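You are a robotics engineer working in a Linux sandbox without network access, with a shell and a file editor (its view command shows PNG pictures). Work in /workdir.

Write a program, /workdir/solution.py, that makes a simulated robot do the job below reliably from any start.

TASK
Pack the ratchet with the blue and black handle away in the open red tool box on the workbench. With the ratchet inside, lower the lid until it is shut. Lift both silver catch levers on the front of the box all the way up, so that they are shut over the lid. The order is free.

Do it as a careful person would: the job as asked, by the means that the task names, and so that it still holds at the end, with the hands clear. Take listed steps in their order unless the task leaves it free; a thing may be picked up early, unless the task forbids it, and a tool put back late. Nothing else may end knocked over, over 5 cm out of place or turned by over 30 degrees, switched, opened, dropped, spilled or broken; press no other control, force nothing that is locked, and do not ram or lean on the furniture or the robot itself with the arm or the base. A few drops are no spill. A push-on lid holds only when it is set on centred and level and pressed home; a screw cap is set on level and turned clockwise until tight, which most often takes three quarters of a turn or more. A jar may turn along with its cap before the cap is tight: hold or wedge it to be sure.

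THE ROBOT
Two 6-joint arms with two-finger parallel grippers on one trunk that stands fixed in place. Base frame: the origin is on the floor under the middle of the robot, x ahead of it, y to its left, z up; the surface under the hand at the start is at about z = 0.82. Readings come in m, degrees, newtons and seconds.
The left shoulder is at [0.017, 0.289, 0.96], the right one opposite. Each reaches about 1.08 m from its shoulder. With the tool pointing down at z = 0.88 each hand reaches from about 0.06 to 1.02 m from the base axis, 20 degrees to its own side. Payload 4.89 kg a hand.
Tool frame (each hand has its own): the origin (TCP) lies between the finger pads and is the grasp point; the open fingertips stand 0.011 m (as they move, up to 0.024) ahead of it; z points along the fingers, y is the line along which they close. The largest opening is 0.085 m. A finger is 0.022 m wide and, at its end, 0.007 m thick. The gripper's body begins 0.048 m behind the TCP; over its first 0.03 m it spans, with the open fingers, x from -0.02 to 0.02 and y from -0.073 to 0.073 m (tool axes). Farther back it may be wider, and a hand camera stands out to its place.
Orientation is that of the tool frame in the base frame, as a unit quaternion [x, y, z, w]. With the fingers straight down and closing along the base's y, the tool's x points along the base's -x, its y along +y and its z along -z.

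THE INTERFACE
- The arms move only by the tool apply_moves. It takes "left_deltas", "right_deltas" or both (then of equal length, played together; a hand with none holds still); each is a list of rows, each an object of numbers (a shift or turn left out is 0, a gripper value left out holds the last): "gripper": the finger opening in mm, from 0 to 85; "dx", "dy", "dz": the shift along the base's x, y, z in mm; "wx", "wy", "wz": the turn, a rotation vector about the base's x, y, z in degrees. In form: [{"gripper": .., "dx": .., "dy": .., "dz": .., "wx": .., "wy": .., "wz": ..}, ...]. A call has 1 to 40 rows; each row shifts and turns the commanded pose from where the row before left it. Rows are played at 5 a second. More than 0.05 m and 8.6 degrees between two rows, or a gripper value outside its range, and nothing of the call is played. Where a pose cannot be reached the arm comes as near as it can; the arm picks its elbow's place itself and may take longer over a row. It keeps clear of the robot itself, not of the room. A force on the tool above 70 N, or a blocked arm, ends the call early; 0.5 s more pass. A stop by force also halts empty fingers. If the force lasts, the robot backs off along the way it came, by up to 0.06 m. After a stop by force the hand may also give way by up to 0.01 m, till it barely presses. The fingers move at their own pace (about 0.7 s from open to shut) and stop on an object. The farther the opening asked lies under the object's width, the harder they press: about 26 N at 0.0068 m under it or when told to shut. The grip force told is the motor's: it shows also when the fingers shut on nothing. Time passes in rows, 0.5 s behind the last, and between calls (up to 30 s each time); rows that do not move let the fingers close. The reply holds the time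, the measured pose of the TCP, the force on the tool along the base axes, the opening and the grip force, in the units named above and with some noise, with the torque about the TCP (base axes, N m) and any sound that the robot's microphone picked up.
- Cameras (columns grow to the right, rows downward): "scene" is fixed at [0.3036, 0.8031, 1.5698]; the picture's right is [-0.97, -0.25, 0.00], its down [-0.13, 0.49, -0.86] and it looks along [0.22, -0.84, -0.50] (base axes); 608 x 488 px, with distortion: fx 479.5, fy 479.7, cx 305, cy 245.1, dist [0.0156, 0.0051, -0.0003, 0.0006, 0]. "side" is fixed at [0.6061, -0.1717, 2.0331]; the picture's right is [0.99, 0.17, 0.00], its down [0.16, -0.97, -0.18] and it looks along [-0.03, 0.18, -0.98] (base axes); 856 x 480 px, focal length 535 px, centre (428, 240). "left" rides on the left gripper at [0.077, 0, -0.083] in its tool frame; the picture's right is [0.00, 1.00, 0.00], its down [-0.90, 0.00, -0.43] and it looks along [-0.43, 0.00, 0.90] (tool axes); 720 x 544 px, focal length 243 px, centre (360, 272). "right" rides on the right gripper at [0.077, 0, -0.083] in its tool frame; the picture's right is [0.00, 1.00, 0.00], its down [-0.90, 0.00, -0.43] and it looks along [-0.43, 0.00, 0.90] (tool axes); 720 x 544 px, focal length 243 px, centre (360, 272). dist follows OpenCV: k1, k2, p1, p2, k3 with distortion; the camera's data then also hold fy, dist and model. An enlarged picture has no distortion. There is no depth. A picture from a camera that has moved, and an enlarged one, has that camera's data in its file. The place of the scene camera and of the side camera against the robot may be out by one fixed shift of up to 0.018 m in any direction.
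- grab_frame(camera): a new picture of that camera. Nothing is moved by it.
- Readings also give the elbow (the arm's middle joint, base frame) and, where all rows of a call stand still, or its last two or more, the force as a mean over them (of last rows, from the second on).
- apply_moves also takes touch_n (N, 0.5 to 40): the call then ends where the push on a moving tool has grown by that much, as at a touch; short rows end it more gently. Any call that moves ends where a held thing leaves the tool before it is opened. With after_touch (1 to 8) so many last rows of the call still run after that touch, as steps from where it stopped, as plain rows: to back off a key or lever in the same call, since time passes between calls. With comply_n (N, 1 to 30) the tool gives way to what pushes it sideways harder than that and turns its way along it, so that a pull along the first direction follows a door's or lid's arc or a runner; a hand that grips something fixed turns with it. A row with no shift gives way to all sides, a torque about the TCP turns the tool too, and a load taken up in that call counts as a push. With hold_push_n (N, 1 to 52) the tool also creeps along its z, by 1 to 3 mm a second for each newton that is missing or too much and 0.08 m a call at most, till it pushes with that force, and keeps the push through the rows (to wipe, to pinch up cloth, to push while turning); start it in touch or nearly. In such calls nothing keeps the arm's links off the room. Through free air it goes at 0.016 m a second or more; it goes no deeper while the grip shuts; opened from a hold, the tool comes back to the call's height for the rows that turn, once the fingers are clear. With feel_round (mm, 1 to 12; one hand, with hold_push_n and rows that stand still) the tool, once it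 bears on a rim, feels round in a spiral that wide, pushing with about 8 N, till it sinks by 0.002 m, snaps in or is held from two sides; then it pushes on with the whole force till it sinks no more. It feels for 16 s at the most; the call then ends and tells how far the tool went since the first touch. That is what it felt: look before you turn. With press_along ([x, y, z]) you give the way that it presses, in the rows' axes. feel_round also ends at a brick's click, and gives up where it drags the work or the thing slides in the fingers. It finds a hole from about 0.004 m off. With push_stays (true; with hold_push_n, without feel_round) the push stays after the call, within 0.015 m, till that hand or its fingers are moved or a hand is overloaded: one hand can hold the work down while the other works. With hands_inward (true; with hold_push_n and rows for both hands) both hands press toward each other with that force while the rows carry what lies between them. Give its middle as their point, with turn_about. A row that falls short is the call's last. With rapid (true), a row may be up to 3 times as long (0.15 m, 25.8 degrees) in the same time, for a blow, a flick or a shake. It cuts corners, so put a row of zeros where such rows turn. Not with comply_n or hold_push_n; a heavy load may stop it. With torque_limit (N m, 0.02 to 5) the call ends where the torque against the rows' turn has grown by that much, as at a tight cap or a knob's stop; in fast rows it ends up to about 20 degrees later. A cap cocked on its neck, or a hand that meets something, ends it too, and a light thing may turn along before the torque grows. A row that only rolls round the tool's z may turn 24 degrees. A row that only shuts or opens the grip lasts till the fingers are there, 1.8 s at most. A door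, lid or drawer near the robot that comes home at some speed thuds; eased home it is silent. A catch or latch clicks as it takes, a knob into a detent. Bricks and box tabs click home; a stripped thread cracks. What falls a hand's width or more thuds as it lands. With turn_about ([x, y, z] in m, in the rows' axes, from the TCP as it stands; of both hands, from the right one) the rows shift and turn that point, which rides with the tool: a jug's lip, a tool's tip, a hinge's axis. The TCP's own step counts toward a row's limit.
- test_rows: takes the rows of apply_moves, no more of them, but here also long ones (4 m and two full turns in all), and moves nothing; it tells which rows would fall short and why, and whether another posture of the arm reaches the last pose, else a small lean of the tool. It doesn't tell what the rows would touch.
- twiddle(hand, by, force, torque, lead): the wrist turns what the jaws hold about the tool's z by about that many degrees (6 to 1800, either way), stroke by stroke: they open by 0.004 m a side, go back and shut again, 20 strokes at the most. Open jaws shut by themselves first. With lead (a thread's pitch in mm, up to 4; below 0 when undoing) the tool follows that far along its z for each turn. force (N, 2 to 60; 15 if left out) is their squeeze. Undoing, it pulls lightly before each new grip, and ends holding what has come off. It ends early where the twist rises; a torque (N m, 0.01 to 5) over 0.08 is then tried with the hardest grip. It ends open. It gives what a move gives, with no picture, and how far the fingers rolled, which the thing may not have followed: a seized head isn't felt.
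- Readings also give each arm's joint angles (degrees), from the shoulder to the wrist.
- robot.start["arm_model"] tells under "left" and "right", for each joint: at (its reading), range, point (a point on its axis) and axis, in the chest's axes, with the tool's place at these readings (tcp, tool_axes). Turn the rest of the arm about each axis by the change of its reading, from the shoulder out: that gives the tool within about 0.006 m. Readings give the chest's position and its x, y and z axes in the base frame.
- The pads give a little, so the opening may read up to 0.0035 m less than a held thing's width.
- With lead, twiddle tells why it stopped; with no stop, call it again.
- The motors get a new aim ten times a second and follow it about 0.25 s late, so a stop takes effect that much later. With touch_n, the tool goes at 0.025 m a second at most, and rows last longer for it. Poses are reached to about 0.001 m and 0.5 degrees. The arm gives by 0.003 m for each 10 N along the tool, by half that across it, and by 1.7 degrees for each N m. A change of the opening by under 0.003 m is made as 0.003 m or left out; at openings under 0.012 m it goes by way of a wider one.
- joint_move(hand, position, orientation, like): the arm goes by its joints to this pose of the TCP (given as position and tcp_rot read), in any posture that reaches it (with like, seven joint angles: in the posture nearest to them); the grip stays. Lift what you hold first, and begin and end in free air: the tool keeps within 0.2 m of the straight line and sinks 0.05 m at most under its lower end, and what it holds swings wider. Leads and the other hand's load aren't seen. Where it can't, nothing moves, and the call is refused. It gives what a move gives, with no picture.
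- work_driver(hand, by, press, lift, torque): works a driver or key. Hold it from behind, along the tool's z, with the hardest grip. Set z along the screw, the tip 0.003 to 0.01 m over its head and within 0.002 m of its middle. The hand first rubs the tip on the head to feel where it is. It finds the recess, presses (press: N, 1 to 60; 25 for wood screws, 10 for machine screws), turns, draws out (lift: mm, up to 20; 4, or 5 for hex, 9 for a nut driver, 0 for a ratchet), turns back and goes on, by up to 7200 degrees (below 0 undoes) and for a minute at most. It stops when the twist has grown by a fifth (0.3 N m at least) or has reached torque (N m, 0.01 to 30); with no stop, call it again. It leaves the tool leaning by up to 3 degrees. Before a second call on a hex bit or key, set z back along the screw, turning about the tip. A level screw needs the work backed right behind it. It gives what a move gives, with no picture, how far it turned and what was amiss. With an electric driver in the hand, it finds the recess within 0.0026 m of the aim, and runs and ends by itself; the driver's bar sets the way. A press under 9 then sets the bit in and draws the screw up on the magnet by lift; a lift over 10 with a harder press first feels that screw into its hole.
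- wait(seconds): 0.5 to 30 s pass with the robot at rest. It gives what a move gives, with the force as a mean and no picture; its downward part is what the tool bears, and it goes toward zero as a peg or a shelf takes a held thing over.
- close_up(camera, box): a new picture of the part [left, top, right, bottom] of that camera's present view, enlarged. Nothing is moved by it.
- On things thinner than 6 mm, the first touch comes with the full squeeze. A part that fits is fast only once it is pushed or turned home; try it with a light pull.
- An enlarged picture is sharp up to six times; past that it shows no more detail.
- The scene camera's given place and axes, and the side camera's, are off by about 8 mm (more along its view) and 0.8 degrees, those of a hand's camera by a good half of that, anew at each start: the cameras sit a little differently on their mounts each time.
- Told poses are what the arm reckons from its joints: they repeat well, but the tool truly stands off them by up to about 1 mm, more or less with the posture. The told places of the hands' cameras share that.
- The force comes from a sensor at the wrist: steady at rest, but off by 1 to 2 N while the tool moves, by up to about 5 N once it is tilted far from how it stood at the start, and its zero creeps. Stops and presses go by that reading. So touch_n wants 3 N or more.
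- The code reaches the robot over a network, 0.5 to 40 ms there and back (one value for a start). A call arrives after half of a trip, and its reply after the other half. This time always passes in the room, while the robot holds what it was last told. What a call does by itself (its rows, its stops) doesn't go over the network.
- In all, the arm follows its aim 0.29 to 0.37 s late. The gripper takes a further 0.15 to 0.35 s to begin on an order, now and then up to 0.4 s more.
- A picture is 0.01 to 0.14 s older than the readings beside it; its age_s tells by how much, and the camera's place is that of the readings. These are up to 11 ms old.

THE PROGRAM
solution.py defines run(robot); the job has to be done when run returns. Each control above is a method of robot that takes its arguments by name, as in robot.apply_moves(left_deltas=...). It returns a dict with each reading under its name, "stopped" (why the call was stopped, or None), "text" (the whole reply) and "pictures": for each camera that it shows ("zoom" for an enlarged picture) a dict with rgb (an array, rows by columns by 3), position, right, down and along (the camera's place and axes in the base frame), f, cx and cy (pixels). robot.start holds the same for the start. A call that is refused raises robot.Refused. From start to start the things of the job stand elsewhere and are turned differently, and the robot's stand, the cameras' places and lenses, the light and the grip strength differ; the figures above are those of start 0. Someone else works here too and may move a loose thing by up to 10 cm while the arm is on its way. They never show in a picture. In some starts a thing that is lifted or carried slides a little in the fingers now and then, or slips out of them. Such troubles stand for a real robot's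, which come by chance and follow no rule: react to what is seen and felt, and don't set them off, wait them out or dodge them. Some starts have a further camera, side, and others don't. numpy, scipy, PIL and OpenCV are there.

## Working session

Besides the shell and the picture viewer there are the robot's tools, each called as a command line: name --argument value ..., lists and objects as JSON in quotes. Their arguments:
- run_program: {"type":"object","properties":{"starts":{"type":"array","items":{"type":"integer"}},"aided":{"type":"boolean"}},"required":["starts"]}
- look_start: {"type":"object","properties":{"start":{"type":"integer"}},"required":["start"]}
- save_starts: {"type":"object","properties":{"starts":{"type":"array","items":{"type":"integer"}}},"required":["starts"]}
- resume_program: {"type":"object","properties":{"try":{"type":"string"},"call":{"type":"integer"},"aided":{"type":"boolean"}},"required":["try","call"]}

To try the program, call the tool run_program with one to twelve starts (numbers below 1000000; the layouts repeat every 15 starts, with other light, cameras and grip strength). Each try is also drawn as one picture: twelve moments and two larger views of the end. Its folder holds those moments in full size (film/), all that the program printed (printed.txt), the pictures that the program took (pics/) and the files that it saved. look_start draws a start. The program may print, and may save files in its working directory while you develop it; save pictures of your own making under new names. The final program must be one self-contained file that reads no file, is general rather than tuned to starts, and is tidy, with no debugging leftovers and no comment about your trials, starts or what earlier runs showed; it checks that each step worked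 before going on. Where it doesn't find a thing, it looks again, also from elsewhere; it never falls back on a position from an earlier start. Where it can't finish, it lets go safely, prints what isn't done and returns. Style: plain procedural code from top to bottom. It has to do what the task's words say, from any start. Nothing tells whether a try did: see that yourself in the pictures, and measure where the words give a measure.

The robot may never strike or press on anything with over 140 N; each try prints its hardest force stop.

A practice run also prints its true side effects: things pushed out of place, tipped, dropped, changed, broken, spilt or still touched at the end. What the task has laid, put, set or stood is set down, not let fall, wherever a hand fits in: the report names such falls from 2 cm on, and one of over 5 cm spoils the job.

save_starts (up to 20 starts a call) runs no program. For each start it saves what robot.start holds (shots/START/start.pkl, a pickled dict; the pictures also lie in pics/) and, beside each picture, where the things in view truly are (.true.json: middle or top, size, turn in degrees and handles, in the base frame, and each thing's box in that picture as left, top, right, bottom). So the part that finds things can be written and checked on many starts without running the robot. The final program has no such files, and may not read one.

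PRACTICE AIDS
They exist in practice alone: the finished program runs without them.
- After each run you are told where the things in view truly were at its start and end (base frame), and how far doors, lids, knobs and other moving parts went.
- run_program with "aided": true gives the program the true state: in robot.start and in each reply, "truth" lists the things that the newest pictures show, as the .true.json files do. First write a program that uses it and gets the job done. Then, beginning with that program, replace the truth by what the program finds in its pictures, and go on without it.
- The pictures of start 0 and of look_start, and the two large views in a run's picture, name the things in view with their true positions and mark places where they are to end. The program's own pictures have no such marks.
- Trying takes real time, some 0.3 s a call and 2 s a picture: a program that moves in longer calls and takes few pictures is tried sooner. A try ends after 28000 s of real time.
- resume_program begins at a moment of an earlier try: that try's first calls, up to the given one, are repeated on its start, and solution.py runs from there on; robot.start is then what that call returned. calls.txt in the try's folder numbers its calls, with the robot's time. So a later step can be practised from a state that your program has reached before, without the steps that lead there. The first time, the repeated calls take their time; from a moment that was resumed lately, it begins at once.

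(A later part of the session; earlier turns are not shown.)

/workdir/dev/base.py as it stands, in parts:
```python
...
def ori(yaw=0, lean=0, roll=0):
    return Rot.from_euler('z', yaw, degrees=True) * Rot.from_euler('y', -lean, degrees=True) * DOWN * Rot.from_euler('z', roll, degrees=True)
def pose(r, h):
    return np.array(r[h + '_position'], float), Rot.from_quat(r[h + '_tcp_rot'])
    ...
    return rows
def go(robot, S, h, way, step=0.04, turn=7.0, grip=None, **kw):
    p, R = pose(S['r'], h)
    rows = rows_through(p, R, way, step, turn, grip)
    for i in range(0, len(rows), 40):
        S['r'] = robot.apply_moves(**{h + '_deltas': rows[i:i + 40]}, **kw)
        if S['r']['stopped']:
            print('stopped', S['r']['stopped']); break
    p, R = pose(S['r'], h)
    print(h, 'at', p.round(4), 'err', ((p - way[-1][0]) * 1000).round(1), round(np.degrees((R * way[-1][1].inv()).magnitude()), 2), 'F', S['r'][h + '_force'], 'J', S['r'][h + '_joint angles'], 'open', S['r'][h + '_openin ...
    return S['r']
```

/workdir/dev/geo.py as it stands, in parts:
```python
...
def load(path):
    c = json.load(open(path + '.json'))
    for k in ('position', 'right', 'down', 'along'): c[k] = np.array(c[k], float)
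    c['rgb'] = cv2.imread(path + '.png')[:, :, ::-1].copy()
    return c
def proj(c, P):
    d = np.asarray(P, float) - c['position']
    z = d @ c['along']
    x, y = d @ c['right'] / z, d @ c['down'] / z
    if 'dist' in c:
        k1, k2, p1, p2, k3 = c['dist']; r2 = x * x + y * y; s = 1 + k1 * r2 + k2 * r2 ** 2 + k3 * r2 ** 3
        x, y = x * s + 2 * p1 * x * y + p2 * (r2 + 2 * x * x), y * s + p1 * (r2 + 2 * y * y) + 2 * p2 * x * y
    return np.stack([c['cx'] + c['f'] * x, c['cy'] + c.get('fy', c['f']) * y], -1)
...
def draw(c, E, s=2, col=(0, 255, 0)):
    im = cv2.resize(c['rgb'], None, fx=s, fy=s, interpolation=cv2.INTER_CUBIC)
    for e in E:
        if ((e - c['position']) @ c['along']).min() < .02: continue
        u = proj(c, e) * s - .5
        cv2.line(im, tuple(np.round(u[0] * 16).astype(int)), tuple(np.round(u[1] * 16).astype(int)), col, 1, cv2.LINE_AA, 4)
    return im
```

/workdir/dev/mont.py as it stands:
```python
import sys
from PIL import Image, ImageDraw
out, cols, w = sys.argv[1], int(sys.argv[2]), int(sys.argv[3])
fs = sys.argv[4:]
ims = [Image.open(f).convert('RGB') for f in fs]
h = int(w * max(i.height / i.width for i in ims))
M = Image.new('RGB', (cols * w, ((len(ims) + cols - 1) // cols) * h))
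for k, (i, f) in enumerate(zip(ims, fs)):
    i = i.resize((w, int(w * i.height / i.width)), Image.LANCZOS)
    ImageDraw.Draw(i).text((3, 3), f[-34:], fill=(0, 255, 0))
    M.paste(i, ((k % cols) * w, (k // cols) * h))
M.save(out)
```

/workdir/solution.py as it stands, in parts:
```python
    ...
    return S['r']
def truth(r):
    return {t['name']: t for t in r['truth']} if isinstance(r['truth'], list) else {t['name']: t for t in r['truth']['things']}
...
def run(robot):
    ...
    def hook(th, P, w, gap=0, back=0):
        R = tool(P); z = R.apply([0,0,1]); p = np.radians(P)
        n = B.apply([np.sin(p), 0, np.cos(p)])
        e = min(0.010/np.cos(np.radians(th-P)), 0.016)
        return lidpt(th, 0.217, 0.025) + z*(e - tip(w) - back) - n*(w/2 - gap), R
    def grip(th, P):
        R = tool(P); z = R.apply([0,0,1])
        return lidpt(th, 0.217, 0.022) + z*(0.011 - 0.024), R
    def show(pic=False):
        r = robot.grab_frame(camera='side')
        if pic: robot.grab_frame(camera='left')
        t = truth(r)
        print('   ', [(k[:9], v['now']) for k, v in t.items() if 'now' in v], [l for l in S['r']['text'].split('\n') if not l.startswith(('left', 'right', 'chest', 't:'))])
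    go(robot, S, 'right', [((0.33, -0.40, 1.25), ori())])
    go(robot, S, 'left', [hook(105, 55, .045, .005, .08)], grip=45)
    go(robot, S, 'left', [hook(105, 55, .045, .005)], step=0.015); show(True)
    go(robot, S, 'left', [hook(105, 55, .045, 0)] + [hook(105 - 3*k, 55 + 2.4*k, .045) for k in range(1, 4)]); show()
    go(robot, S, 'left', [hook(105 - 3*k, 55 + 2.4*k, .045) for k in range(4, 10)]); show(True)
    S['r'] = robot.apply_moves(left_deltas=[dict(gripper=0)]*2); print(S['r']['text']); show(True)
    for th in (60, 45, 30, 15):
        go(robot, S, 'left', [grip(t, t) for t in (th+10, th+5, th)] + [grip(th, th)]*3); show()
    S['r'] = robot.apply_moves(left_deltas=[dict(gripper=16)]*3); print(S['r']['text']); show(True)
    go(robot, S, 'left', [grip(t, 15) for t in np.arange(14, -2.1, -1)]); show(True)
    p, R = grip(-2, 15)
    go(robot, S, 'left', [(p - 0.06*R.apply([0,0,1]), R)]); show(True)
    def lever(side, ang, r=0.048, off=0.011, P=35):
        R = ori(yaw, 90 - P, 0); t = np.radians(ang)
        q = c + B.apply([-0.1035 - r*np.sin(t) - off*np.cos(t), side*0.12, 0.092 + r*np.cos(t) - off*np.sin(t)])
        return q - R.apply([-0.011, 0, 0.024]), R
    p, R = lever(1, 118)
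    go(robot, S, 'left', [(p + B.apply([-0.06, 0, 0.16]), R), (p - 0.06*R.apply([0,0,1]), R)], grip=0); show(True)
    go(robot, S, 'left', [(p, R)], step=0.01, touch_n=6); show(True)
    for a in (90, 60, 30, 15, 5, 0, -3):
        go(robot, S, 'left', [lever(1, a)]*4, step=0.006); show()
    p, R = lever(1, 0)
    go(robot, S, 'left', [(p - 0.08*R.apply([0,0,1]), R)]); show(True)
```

View /workdir/runs/003_start0/film.png

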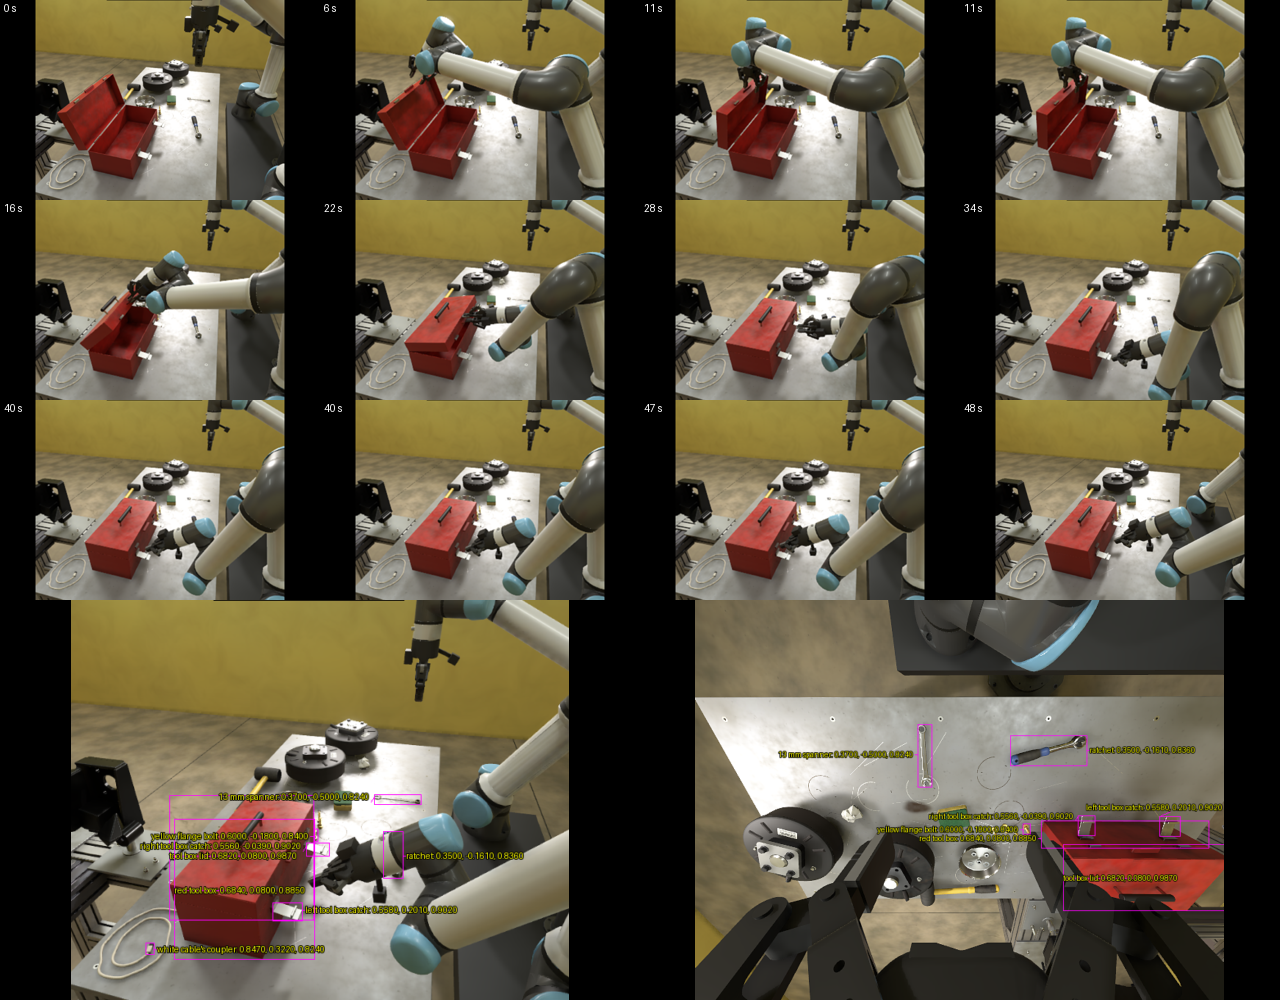

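```bash
cd /workdir; python3 - <<'EOF'
s=open('dev/base.py').read()
s=s.replace("""def go(robot, S, h, way, step=0.04, turn=7.0, grip=None, **kw):
    p, R = pose(S['r'], h)
""","""def go(robot, S, h, way, step=0.04, turn=7.0, grip=None, **kw):
    p, R = S.get(h) or pose(S['r'], h)
    S[h] = way[-1]
""").replace("print('stopped', S['r']['stopped']); break","print('stopped', S['r']['stopped'][:60]); S[h] = None; break")
s=s.replace("'J', S['r'][h + '_joint angles'], ","")
open('dev/base.py','w').write(s)
t=open('solution.py').read()
t=t[t.index('def truth'):t.index("    go(robot, S, 'right'")]
t+='''    go(robot, S, 'right', [((0.33, -0.40, 1.25), ori())])
    go(robot, S, 'left', [hook(105, 55, .045, .005, .08)], grip=45)
    go(robot, S, 'left', [hook(105, 55, .045, .005)], step=0.015)
    go(robot, S, 'left', [hook(105 - 3*k, 55 + 2.4*k, .045) for k in range(0, 10)])
    S['r'] = robot.apply_moves(left_deltas=[dict(gripper=0)]*2); show()
    for th in (60, 45, 30, 15):
        go(robot, S, 'left', [grip(t, t) for t in th + np.arange(12.5, -1, -2.5)] + [grip(th, th)]*3); show()
    go(robot, S, 'left', [grip(t, 15) for t in np.arange(14, 3.9, -1)] + [grip(4, 15)]*3); show()
    for th in (3, 2, 1, 0, -1):
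        go(robot, S, 'left', [grip(t, 15) for t in th + np.arange(0.75, -.1, -.25)]); show()
    S['r'] = robot.apply_moves(left_deltas=[dict(gripper=30)]*3); show()
    p, R = grip(-1, 15)
    go(robot, S, 'left', [(p - 0.06*R.apply([0,0,1]), R)]); show(True)
    T = truth(robot.grab_frame(camera='side')); print(T)
    c = np.array(T['red tool box']['centre']); c[2] = 0.82
    P = 42
    R = ori(yaw, 90 - P, 0)
    def at(side, x, z): return c + B.apply([x, side*0.12, z]) - R.apply([-0.011, 0, 0.024]), R
    def lever(side, ang, r=0.050, off=0.011):
        t = np.radians(ang)
        return at(side, -0.1035 - r*np.sin(t) - off*np.cos(t), 0.092 + r*np.cos(t) - off*np.sin(t))
    go(robot, S, 'left', [at(1, -0.22, 0.2), at(1, -0.19, 0.075)], grip=0); show(True)
    go(robot, S, 'left', [at(1, -0.175, 0.055), at(1, -0.150, 0.052)], step=0.01, touch_n=6); show(True)
    for a in (110, 100, 90, 75, 60, 45, 30, 20, 15, 10, 6, 3, 0, -2, -4):
        go(robot, S, 'left', [lever(1, a)]*4, step=0.006); show()
    p, R = lever(1, 0)
    go(robot, S, 'left', [(p - 0.08*R.apply([0,0,1]), R)]); show(True)
'''
open('dev/t1.py','w').write(t)
open('solution.py','w').write(s+t)
EOF
```

```text
(no output)
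```

run_program --starts '[0]' --aided true

```text
start 0: the program ran to its end; ended at 69 s after 71 calls; force stops 0; side effects: none; picture: runs/004_start0/film.png
truly, at the start (base frame, m): ratchet middle [0.35, -0.161, 0.836], turned 106.0 degrees; tool box top [0.68, 0.08, 0.822], turned 90.0 degrees; tool box lid middle [0.851, 0.08, 1.037], turned to 105.0 degrees (shut 0.0, open 105.0); left tool box catch middle [0.553, 0.2, 0.902], turned to 100.0 degrees (shut 0.0, open 100.0); right tool box catch middle [0.553, -0.04, 0.902], turned to 100.0 degrees (shut 0.0, open 100.0)
truly, at the end (base frame, m): ratchet middle [0.35, -0.161, 0.836], turned 106.0 degrees; tool box lid middle [0.678, 0.08, 0.987], turned to -0.0 degrees (shut 0.0, open 105.0); left tool box catch middle [0.571, 0.2, 0.938], turned to 0.0 degrees (shut 0.0, open 100.0); right tool box catch middle [0.552, -0.04, 0.902], turned to 100.0 degrees (shut 0.0, open 100.0); red tool box middle [0.68, 0.08, 0.885], turned 90.0 degrees; white cable's plug middle [0.822, 0.202, 0.824], turned -175.0 degrees; white cable's coupler middle [0.847, 0.322, 0.824], turned -74.0 degrees; 13 mm spanner middle [0.37, -0.5, 0.824], turned 0.0 degrees; yellow flange bolt middle [0.6, -0.18, 0.84], turned -90.0 degrees
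truly, parts that move: tool box lid turns from 0 (shut) to 105 (open) degrees: 105 at the start, -0 to 105 on the way, -0 at the end; left tool box catch turns from 0 (shut) to 100 (open) degrees: 100 at the start, -0 to 100 on the way, 0 at the end; right tool box catch turns from 0 (shut) to 100 (open) degrees: 100 at the start, 100 to 100 on the way, 100 at the end
l', 87.3), ('right too', 100.0)] []
left at [0.5039 0.2009 0.9015] err [0.4 0.2 1.1] 0.14 F [-1.9, -0.6, -1.0] open 0.0 t 46.7
    [('tool box ', -0.0), ('left tool', 83.8), ('right too', 100.0)] []
left at [0.5011 0.2011 0.9101] err [0.3 0.4 1.2] 0.14 F [-0.7, -0.5, -0.7] open 0.0 t 48.4
    [('tool box ', -0.0), ('left tool', 78.5), ('right too', 100.0)] []
left at [0.5002 0.2009 0.9237] err [0.5 0.2 1.5] 0.14 F [-1.1, -0.2, -0.6] open 0.0 t 50.2
    [('tool box ', -0.0), ('left tool', 68.1), ('right too', 100.0)] []
left at [0.5027 0.2004 0.9369] err [ 0.7 -0.3  1.5] 0.14 F [-1.3, -0.1, -0.9] open 0.0 t 52.0
    [('tool box ', -0.0), ('left tool', 56.9), ('right too', 100.0)] []
left at [0.5078 0.201  0.9486] err [0.1 0.3 1.1] 0.14 F [-1.2, -0.2, -0.7] open 0.0 t 53.9
    [('tool box ', -0.0), ('left tool', 44.9), ('right too', 100.0)] []
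left at [0.5174 0.2013 0.9591] err [1.1 0.6 1.4] 0.14 F [-1.0, -0.4, -0.7] open 0.0 t 55.7
    [('tool box ', -0.0), ('left tool', 29.0), ('right too', 100.0)] []
left at [0.5238 0.201  0.9643] err [0.4 0.4 1.2] 0.14 F [-1.5, -0.3, -0.7] open 0.0 t 57.4
    [('tool box ', -0.0), ('left tool', 20.1), ('right too', 100.0)] []
left at [0.5281 0.201  0.9662] err [0.9 0.4 0.9] 0.14 F [-1.3, -0.5, -0.7] open 0.0 t 58.8
    [('tool box ', -0.0), ('left tool', 14.8), ('right too', 100.0)] []
left at [0.5322 0.2011 0.9684] err [0.9 0.5 1.2] 0.14 F [-1.2, -0.3, -0.7] open 0.0 t 60.3
    [('tool box ', -0.0), ('left tool', 0.2), ('right too', 100.0)] ['heard: click']
left at [0.5353 0.201  0.9693] err [0.7 0.4 0.8] 0.14 F [-1.4, 0.0, -0.5] open 0.0 t 61.7
    [('tool box ', -0.0), ('left tool', 0.2), ('right too', 100.0)] []
left at [0.5374 0.2004 0.9703] err [ 0.2 -0.2  1.1] 0.14 F [-1.3, -0.2, -0.6] open 0.0 t 63.1
    [('tool box ', -0.0), ('left tool', 0.2), ('right too', 100.0)] []
left at [0.5406 0.2012 0.9715] err [0.8 0.6 1.6] 0.11 F [-2.0, -0.4, -0.5] open 0.0 t 64.6
    [('tool box ', -0.0), ('left tool', -0.0), ('right too', 100.0)] []
left at [0.5407 0.2011 0.9716] err [-0.9  0.5  1.4] 0.26 F [-8.1, 1.5, -0.2] open 0.0 t 66.0
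    [('tool box ', -0.0), ('left tool', -0.0), ('right too', 100.0)] []
left at [0.5421 0.2011 0.9721] err [-1.2  0.5  1.6] 0.17 F [-8.4, 1.5, -0.2] open 0.0 t 67.5
    [('tool box ', -0.0), ('left tool', -0.0), ('right too', 100.0)] []
left at [0.4813 0.2014 1.025 ] err [0.9 0.6 1.6] 0.27 F [-1.0, -0.2, -0.2] open 0.0 t 68.9
    [('tool box ', -0.0), ('left tool', 0.0), ('right too', 100.0)] []
```

```bash
cd /workdir; cat runs/004_start0/printed.txt | cut -c1-200 | sed -e "s/('tool box ', //; s/('left tool', //; s/('right too', //" | paste -sd' ' | sed 's/ left at/\nleft at/g' | cut -c1-220 | head -22
```

```text
right at [ 0.3295 -0.4     1.2503] err [-0.5  0.   0.3] 0.36 F [0.1, 0.3, -0.6] open 0.0851 t 2.6
left at [0.799  0.0805 1.2089] err [-0.2  1.  -0.3] 0.36 F [-0.7, -0.4, 0.2] open 0.0451 t 6.0
left at [0.845  0.0803 1.1443] err [-0.1  1.   0.6] 0.3 F [-1.0, -0.3, -0.1] open 0.0451 t 7.8
left at [0.7375 0.0805 1.1696] err [-0.1  0.7  0.3] 0.39 F [0.5, 0.4, 0.3] open 0.0456 t 10.4     [72.6), 100.0), 100.0)] []
left at [0.6876 0.0806 1.1539] err [ 0.5  0.6 -1.3] 0.2 F [0.2, 2.8, 0.3] open 0.0061 t 14.7     [59.7), 100.0), 100.0)] []
left at [0.6363 0.0808 1.1221] err [ 0.4  0.6 -1.1] 0.24 F [-0.7, 2.8, -0.3] open 0.0061 t 17.2     [44.6), 100.0), 100.0)] []
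left at [0.5951 0.0807 1.0781] err [ 0.3  0.3 -1. ] 0.06 F [-0.8, 3.8, -0.6] open 0.0061 t 19.6     [29.5), 100.0), 100.0)] []
left at [0.5658 0.081  1.0247] err [-0.7  0.5 -1.1] 0.13 F [-1.7, 2.9, -0.6] open 0.0061 t 22.1     [14.4), 100.0), 100.0)] []
left at [0.555  0.0808 0.9854] err [-0.5  0.3 -0. ] 0.52 F [-4.4, 2.5, -0.3] open 0.008 t 25.5     [3.4), 100.0), 100.0)] []
left at [0.5543 0.0808 0.9818] err [-0.6  0.3  0.1] 0.54 F [-2.9, 2.3, -0.5] open 0.008 t 27.0     [2.4), 100.0), 100.0)] []
left at [0.5535 0.0809 0.9775] err [-0.8  0.4 -0.4] 0.54 F [-5.0, 2.1, -0.5] open 0.0083 t 28.4     [1.2), 100.0), 100.0)] []
left at [0.5532 0.0807 0.9744] err [-0.7  0.2  0.3] 0.54 F [-4.9, 2.2, -0.3] open 0.0083 t 29.9     [0.4), 100.0), 100.0)] []
left at [0.553  0.0808 0.973 ] err [-0.4  0.3  2.6] 0.59 F [-4.0, 1.9, 3.1] open 0.0083 t 31.3     [-0.0), 100.0), 100.0)] []
left at [0.5529 0.0808 0.9728] err [-0.2  0.3  6.2] 1.27 F [-0.5, 2.7, 14.3] open 0.0083 t 32.8     [-0.0), 100.0), 100.0)] []     [-0.0), 100.0), 100.0)] []
left at [0.4954 0.081  0.9828] err [0.3 0.2 0.7] 0.33 F [-1.2, -1.0, -1.0] open 0.0301 t 36.3     [-0.0), 100.0), 100.0)] [] {'ratchet': {'name': 'ratchet', 'centre': [0.35, -0.161, 0.836], 'size': [0.199, 0.034, 0.032],
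left at [0.4646 0.2006 0.9042] err [ 0.3 -0.3  1.3] 0.14 F [-1.1, -0.2, -0.1] open 0.0 t 40.6     [-0.0), 100.0), 100.0)] []
left at [0.505  0.201  0.8813] err [0.7 0.3 1.4] 0.24 F [-1.3, -0.2, -0.5] open 0.0 t 43.2     [-0.0), 100.0), 100.0)] []
left at [0.5083 0.2009 0.8941] err [0.7 0.2 1.7] 0.14 F [-1.4, -0.5, -0.9] open 0.0 t 45.1     [-0.0), 87.3), 100.0)] []
left at [0.5039 0.2009 0.9015] err [0.4 0.2 1.1] 0.14 F [-1.9, -0.6, -1.0] open 0.0 t 46.7     [-0.0), 83.8), 100.0)] []
left at [0.5011 0.2011 0.9101] err [0.3 0.4 1.2] 0.14 F [-0.7, -0.5, -0.7] open 0.0 t 48.4     [-0.0), 78.5), 100.0)] []
left at [0.5002 0.2009 0.9237] err [0.5 0.2 1.5] 0.14 F [-1.1, -0.2, -0.6] open 0.0 t 50.2     [-0.0), 68.1), 100.0)] []
left at [0.5027 0.2004 0.9369] err [ 0.7 -0.3  1.5] 0.14 F [-1.3, -0.1, -0.9] open 0.0 t 52.0     [-0.0), 56.9), 100.0)] []
```

```bash
cd /workdir; cat dev/base.py > solution.py; cat >> solution.py <<'EOF'
def truth(r):
    return {t['name']: t for t in r['truth']}
def run(robot):
    S = dict(r=robot.start)
    T = truth(robot.start)
    go(robot, S, 'left', [((0.55, 0.25, 1.25), ori())], grip=50)
    go(robot, S, 'right', [((0.55, -0.25, 1.3), ori(90, 0)), ((0.55, -0.15, 1.36), ori(90, 64.5))])
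    robot.close_up(camera='right', box=[220, 80, 500, 340]); print(S['r']['left_position'])
    go(robot, S, 'left', [((0.55, 0.25, 1.25), ori(-90))], grip=50)
    robot.close_up(camera='right', box=[220, 80, 500, 340]); print(S['r']['left_position'])
    go(robot, S, 'right', [((0.45, -0.3, 1.3), ori(45, 20)), ((0.25, -0.6, 1.25), ori(-30))])
    t = T['ratchet']; c = np.array(t['centre']); a = np.radians(t['yaw']); d = np.array([np.cos(a), np.sin(a), 0])
    R = ori(t['yaw'] - 180)
    g = c - 0.01 * d; g[2] = 0.846
    print(robot.test_rows(left_deltas=[dict(dx=900, dy=0, dz=0)])['text'])
    print(robot.test_rows(left_deltas=[dict(dx=10, dy=0, dz=0)]))
    go(robot, S, 'left', [(g + [0, 0, .12], R)], grip=55); robot.grab_frame(camera='left')
    go(robot, S, 'left', [(g + [0, 0, .05], R)], grip=55); robot.grab_frame(camera='left')
    go(robot, S, 'left', [(g, R)], touch_n=6); robot.grab_frame(camera='left')
    r = robot.apply_moves(left_deltas=[dict(gripper=0)]*2); print(r['left_opening'], r['left_gripper_force'], r['left_force'])
    go(robot, S, 'left', [(g + [0, 0, .17], R)]*4); print(truth(robot.grab_frame(camera='left'))['ratchet']); print(S['r']['left_torque'])
    b = np.array(T['tool box']['top']) + [0, -0.02, 0.026]
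    R = ori(-90)
    go(robot, S, 'left', [(b + [0, 0, .17], R)]); print(truth(robot.grab_frame(camera='left'))['ratchet'])
    go(robot, S, 'left', [(b + [0, 0, .04], R)]); robot.grab_frame(camera='left'); robot.grab_frame(camera='scene')
    go(robot, S, 'left', [(b - [0, 0, .01], R)], touch_n=5, step=0.004); print(truth(robot.grab_frame(camera='left'))['ratchet'])
    r = robot.apply_moves(left_deltas=[dict(gripper=45)]*2); S['r'] = r
    go(robot, S, 'left', [(b + [0, 0, .2], R)]); print(truth(robot.grab_frame(camera='left'))['ratchet'])
EOF
```

```text
(no output)
```

run_program --starts '[0]' --aided true

```text
start 0: the program ran to its end; ended at 37 s after 27 calls; force stops 0; side effects: none; picture: runs/005_start0/film.png
truly, at the start (base frame, m): ratchet middle [0.35, -0.161, 0.836], turned 106.0 degrees; tool box top [0.68, 0.08, 0.822], turned 90.0 degrees; tool box lid middle [0.851, 0.08, 1.037], turned to 105.0 degrees (shut 0.0, open 105.0); left tool box catch middle [0.553, 0.2, 0.902], turned to 100.0 degrees (shut 0.0, open 100.0); right tool box catch middle [0.553, -0.04, 0.902], turned to 100.0 degrees (shut 0.0, open 100.0)
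truly, at the end (base frame, m): ratchet middle [0.353, -0.176, 0.836], turned 102.0 degrees; tool box top [0.68, 0.08, 0.822], turned 90.0 degrees; tool box lid middle [0.851, 0.08, 1.037], turned to 105.0 degrees (shut 0.0, open 105.0); left tool box catch middle [0.553, 0.2, 0.902], turned to 100.0 degrees (shut 0.0, open 100.0); right tool box catch middle [0.553, -0.04, 0.902], turned to 100.0 degrees (shut 0.0, open 100.0); red tool box middle [0.68, 0.08, 0.885], turned 90.0 degrees; yellow flange bolt middle [0.6, -0.18, 0.84], turned -90.0 degrees; yellow flange bolt middle [0.612, -0.215, 0.84], turned -53.0 degrees; white cable's coupler middle [0.847, 0.322, 0.824], turned -74.0 degrees; yellow flange bolt middle [0.6, -0.25, 0.84], turned -16.0 degrees; white cable middle [0.89, 0.31, 0.823]; yellow flange bolt middle [0.612, -0.285, 0.84], turned 21.0 degrees; nut middle [0.715, -0.305, 0.838], turned -80.0 degrees; washer middle [0.763, -0.302, 0.835], turned -90.0 degrees; nut middle [0.747, -0.33, 0.838], turned -20.0 degrees; steel parts dish middle [0.735, -0.33, 0.841], turned -85.0 degrees
truly, parts that move: tool box lid turns from 0 (shut) to 105 (open) degrees: 105 at the start, 105 to 105 on the way, 105 at the end; left tool box catch turns from 0 (shut) to 100 (open) degrees: 100 at the start, 100 to 100 on the way, 100 at the end; right tool box catch turns from 0 (shut) to 100 (open) degrees: 100 at the start, 100 to 100 on the way, 100 at the end
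p': [0.68, 0.08, 0.822], 'size': [0.388, 0.188], 'yaw': 90.0}, {'name': 'tool box lid', 'centre': [0.851, 0.08, 1.037], 'handles': [[0.86, 0.08, 1.145]], 'moves': 'turns', 'axis': [0.0, 1.0, 0.0], 'pivot': [0.783, 0.08, 0.945], 'now': 105.0, 'shut_open': [0.0, 105.0]}, {'name': 'left tool box catch', 'centre': [0.553, 0.2, 0.902], 'handles': [[0.521, 0.2, 0.894]], 'moves': 'turns', 'axis': [0.0, -1.0, 0.0], 'pivot': [0.577, 0.2, 0.912], 'now': 100.0, 'shut_open': [0.0, 100.0]}, {'name': 'right tool box catch', 'centre': [0.553, -0.04, 0.902], 'handles': [[0.521, -0.04, 0.894]], 'moves': 'turns', 'axis': [0.0, -1.0, 0.0], 'pivot': [0.576, -0.04, 0.912], 'now': 100.0, 'shut_open': [0.0, 100.0]}, {'name': 'red tool box', 'centre': [0.68, 0.08, 0.885], 'size': [0.4, 0.214, 0.13], 'yaw': 90.0, 'tilt': 0, 'foot_top_z': [0.82, 0.95]}], 'pictures': {}}
left at [ 0.3528 -0.1695  0.9656] err [ 0.   1.1 -0.4] 0.24 F [-0.3, 0.7, -0.2] open 0.0552 t 18.9
left at [ 0.353  -0.1702  0.8962] err [0.2 0.4 0.2] 0.22 F [0.2, -0.1, 0.5] open 0.0552 t 19.9
left at [ 0.353  -0.1698  0.846 ] err [0.2 0.8 0. ] 0.22 F [-0.4, -0.1, 0.3] open 0.0552 t 22.6
0.0227 25.9 [-0.5, -0.5, 0.4]
stopped stopped in row 6 (left hand): the held thing left the tool; 
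left at [ 0.353  -0.1698  1.0159] err [ 0.2  0.8 -0.1] 0.3 F [-0.2, 0.2, -0.4] open 0.0 t 25.7
{'name': 'ratchet', 'centre': [0.353, -0.176, 0.836], 'size': [0.199, 0.034, 0.032], 'yaw': 102.0, 'tilt': 0, 'foot_top_z': [0.82, 0.852], 'handles': [[0.365, -0.227, 0.832]]}
[-0.01, -0.03, -0.02]
left at [0.6798 0.061  1.0186] err [-0.2  1.   0.6] 0.16 F [0.1, -0.1, -0.2] open 0.0 t 28.4
{'name': 'ratchet', 'centre': [0.353, -0.176, 0.836], 'size': [0.199, 0.034, 0.032], 'yaw': 102.0, 'tilt': 0, 'foot_top_z': [0.82, 0.852], 'handles': [[0.365, -0.227, 0.832]]}
left at [0.6804 0.0602 0.8883] err [0.4 0.2 0.3] 0.2 F [-0.1, 0.0, -0.1] open 0.0 t 29.8
stopped stopped in row 13 (left hand): the force on the tool changed
left at [0.68   0.0602 0.8469] err [0.  0.2 8.9] 0.2 F [0.3, 0.0, 0.5] open 0.0 t 33.1
{'name': 'ratchet', 'centre': [0.353, -0.176, 0.836], 'size': [0.199, 0.034, 0.032], 'yaw': 102.0, 'tilt': 0, 'foot_top_z': [0.82, 0.852], 'handles': [[0.365, -0.227, 0.832]]}
left at [0.6798 0.0605 1.0472] err [-0.2  0.5 -0.8] 0.23 F [0.1, 0.0, -0.4] open 0.0448 t 36.5
{'name': 'ratchet', 'centre': [0.353, -0.176, 0.836], 'size': [0.199, 0.034, 0.032], 'yaw': 102.0, 'tilt': 0, 'foot_top_z': [0.82, 0.852], 'handles': [[0.365, -0.227, 0.832]]}
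```

```bash
cd /workdir; cut -c1-330 runs/005_start0/printed.txt | head -12; cd runs/005_start0/pics; ls *.png; python3 - <<'EOF'
import sys,glob; sys.path.insert(0,'/workdir/dev')
from geo import *
ims=[]
for f in sorted(glob.glob('*zoom.png')):
    c=load(f[:-4]); 
    E=[]
    for x in np.arange(-.16,.161,.02): E.append([[.55+x,.25,1.21],[.55+x,.25,1.55]])
    for z in np.arange(-.04,.301,.02): E.append([[.39,.25,1.25+z],[.71,.25,1.25+z]])
    c['rgb']=(255*(c['rgb']/255)**.6).astype(np.uint8)
    im=draw(c,np.array(E),1.5,(0,200,0))
    u=proj(c,[.55,.25,1.25])*1.5; cv2.circle(im,tuple(u.astype(int)),5,(255,0,0),-1)
    ims.append(im)
cv2.imwrite('/workdir/view/a.png',np.hstack(ims)[::-1,::-1,::-1])
EOF
python3 /workdir/dev/mont.py /workdir/view/b.png 4 480 $(ls *_left.png | tail -8)
```

```text
left at [0.5506 0.2504 1.2505] err [0.6 0.4 0.5] 0.28 F [-0.4, -0.1, 0.4] open 0.0504 t 2.1
right at [ 0.5513 -0.1497  1.3605] err [1.3 0.3 0.5] 0.27 F [-1.4, 1.9, 0.0] open 0.0851 t 7.4
[0.5505, 0.2504, 1.2505]
left at [0.5504 0.2502 1.2506] err [0.4 0.2 0.6] 0.11 F [-0.2, 0.1, -0.1] open 0.0504 t 10.6
[0.5504, 0.2502, 1.2506]
right at [ 0.2502 -0.5998  1.2493] err [ 0.2  0.2 -0.7] 0.31 F [0.5, 0.2, 0.1] open 0.0851 t 15.5
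left hand would fall short: row 1 (row 1: joint 3 at its end (1 is at the shoulder); short by 0.676 m and 0.0 degrees; no clear posture reaches the last pose from here)
{'stopped': None, 'text': 'every row is in reach', 'every row is in reach': '', 'truth': [{'name': 'ratchet', 'centre': [0.35, -0.161, 0.836], 'size': [0.199, 0.034, 0.032], 'yaw': 106.0, 'tilt': 0, 'foot_top_z': [0.82, 0.852], 'handles': [[0.365, -0.212, 0.832]]}, {'name': 'tool box', 'top': [0.68, 0.08, 0.822], 'size': [0.388,
left at [ 0.3528 -0.1695  0.9656] err [ 0.   1.1 -0.4] 0.24 F [-0.3, 0.7, -0.2] open 0.0552 t 18.9
left at [ 0.353  -0.1702  0.8962] err [0.2 0.4 0.2] 0.22 F [0.2, -0.1, 0.5] open 0.0552 t 19.9
left at [ 0.353  -0.1698  0.846 ] err [0.2 0.8 0. ] 0.22 F [-0.4, -0.1, 0.3] open 0.0552 t 22.6
0.0227 25.9 [-0.5, -0.5, 0.4]
000_left.png
000_right.png
000_scene.png
000_side.png
004_zoom.png
006_zoom.png
012_left.png
014_left.png
017_left.png
020_left.png
023_left.png
025_left.png
026_scene.png
028_left.png
032_left.png
```

View /workdir/view/a.png

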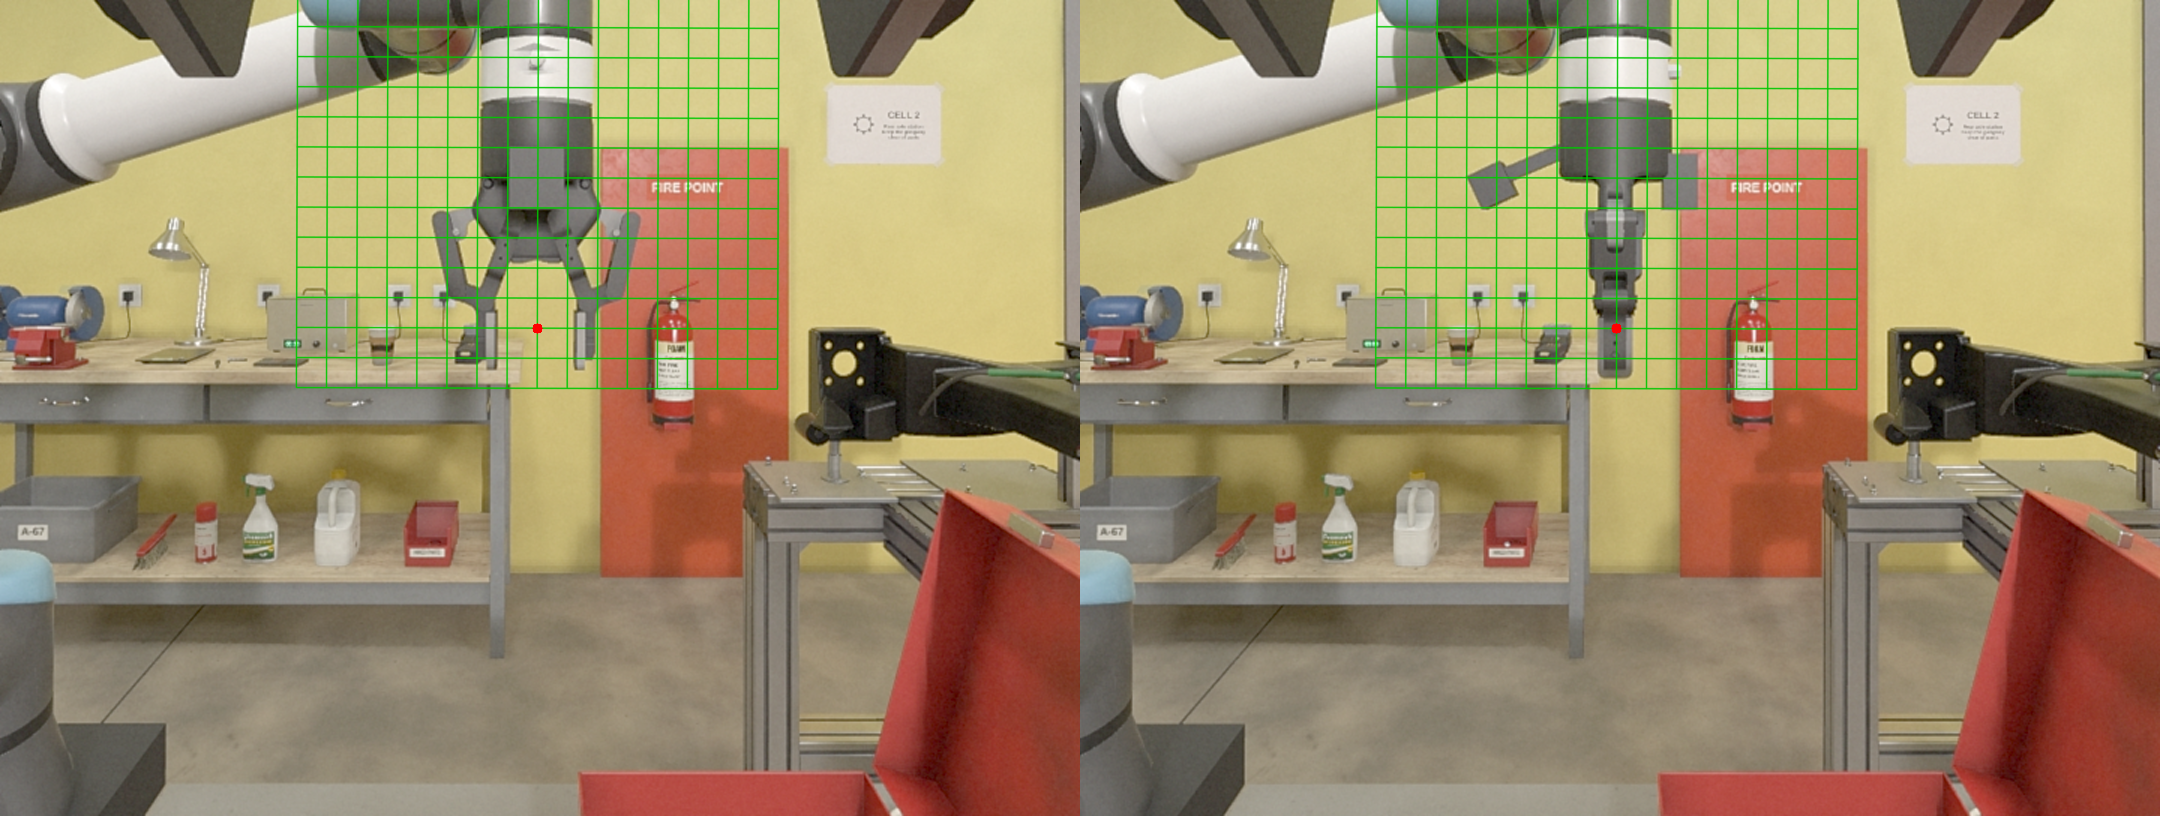

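View /workdir/view/b.png

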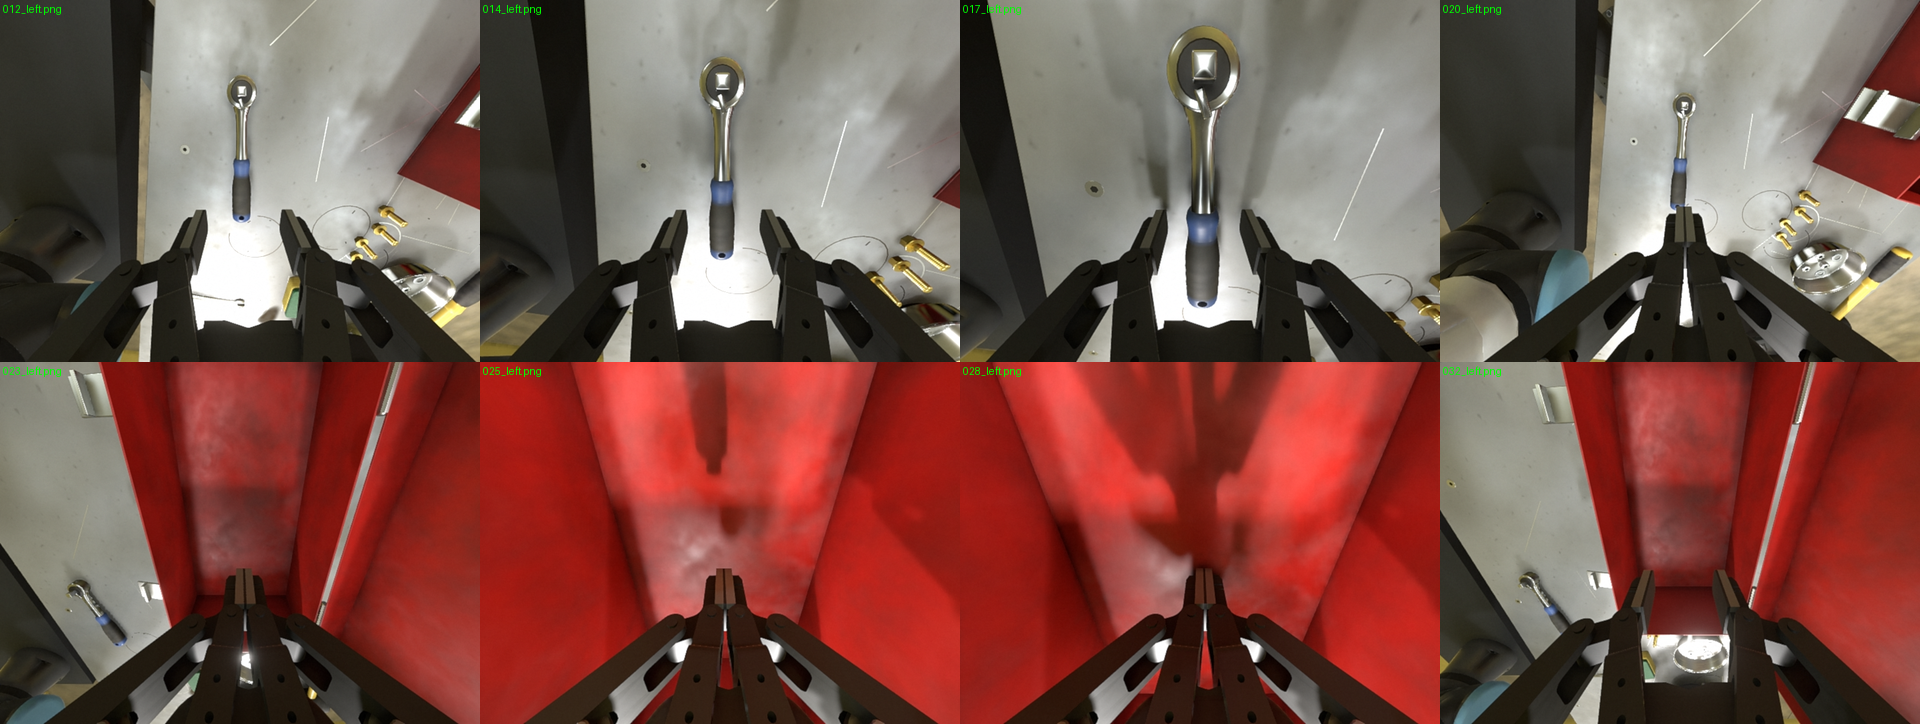

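```bash
cd /workdir; cat dev/base.py > solution.py; cat >> solution.py <<'EOF'
def truth(r):
    return {t['name']: t for t in r['truth']}
def run(robot):
    S = dict(r=robot.start)
    T = truth(robot.start)
    go(robot, S, 'right', [((0.25, -0.6, 1.25), ori(-30))])
    t = T['ratchet']
    for s in (-0.01, -0.03, 0.012, 0.03, -0.01):
        c = np.array(t['centre']); a = np.radians(t['yaw']); d = np.array([np.cos(a), np.sin(a), 0])
        y = (t['yaw'] + 40 + 90) % 180 - 90 - 40
        R = ori(y)
        g = c + s * d; g[2] = 0.8465
        go(robot, S, 'left', [(g + [0, 0, .1], R), (g + [0, 0, .02], R)], grip=50)
        go(robot, S, 'left', [(g, R)], touch_n=6)
        r0 = robot.wait(seconds=1)
        r = robot.apply_moves(left_deltas=[dict(gripper=0)]*2); print('== s', s, r['left_opening'], r['left_gripper_force'], r['left_force'])
        go(robot, S, 'left', [(g + [0, 0, .03], R)], step=0.01)
        r = robot.wait(seconds=1); u = truth(robot.grab_frame(camera='left'))['ratchet']
        F = np.array(r['left_mean force']) - r0['left_mean force']; M = np.array(r['left_torque']) - r0['left_torque']
        print('   F', F.round(2), 'M', M.round(3), 'com', (M @ np.cross([0,0,1], d) / -F[2]).round(3), u['centre'], u['tilt'], r['left_opening'])
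        go(robot, S, 'left', [(g + [0, 0, .16], R)])
        r = robot.wait(seconds=3); u = truth(robot.grab_frame(camera='left'))['ratchet']; print('   ', u['centre'], u['tilt'], r['left_opening'])
        go(robot, S, 'left', [(g + [0, 0, .03], R)])
        go(robot, S, 'left', [(g, R)], touch_n=6)
        S['r'] = robot.apply_moves(left_deltas=[dict(gripper=50)]*2)
        go(robot, S, 'left', [(g + [0, 0, .1], R)])
        t = truth(robot.grab_frame(camera='left'))['ratchet']
EOF
```

```text
(no output)
```

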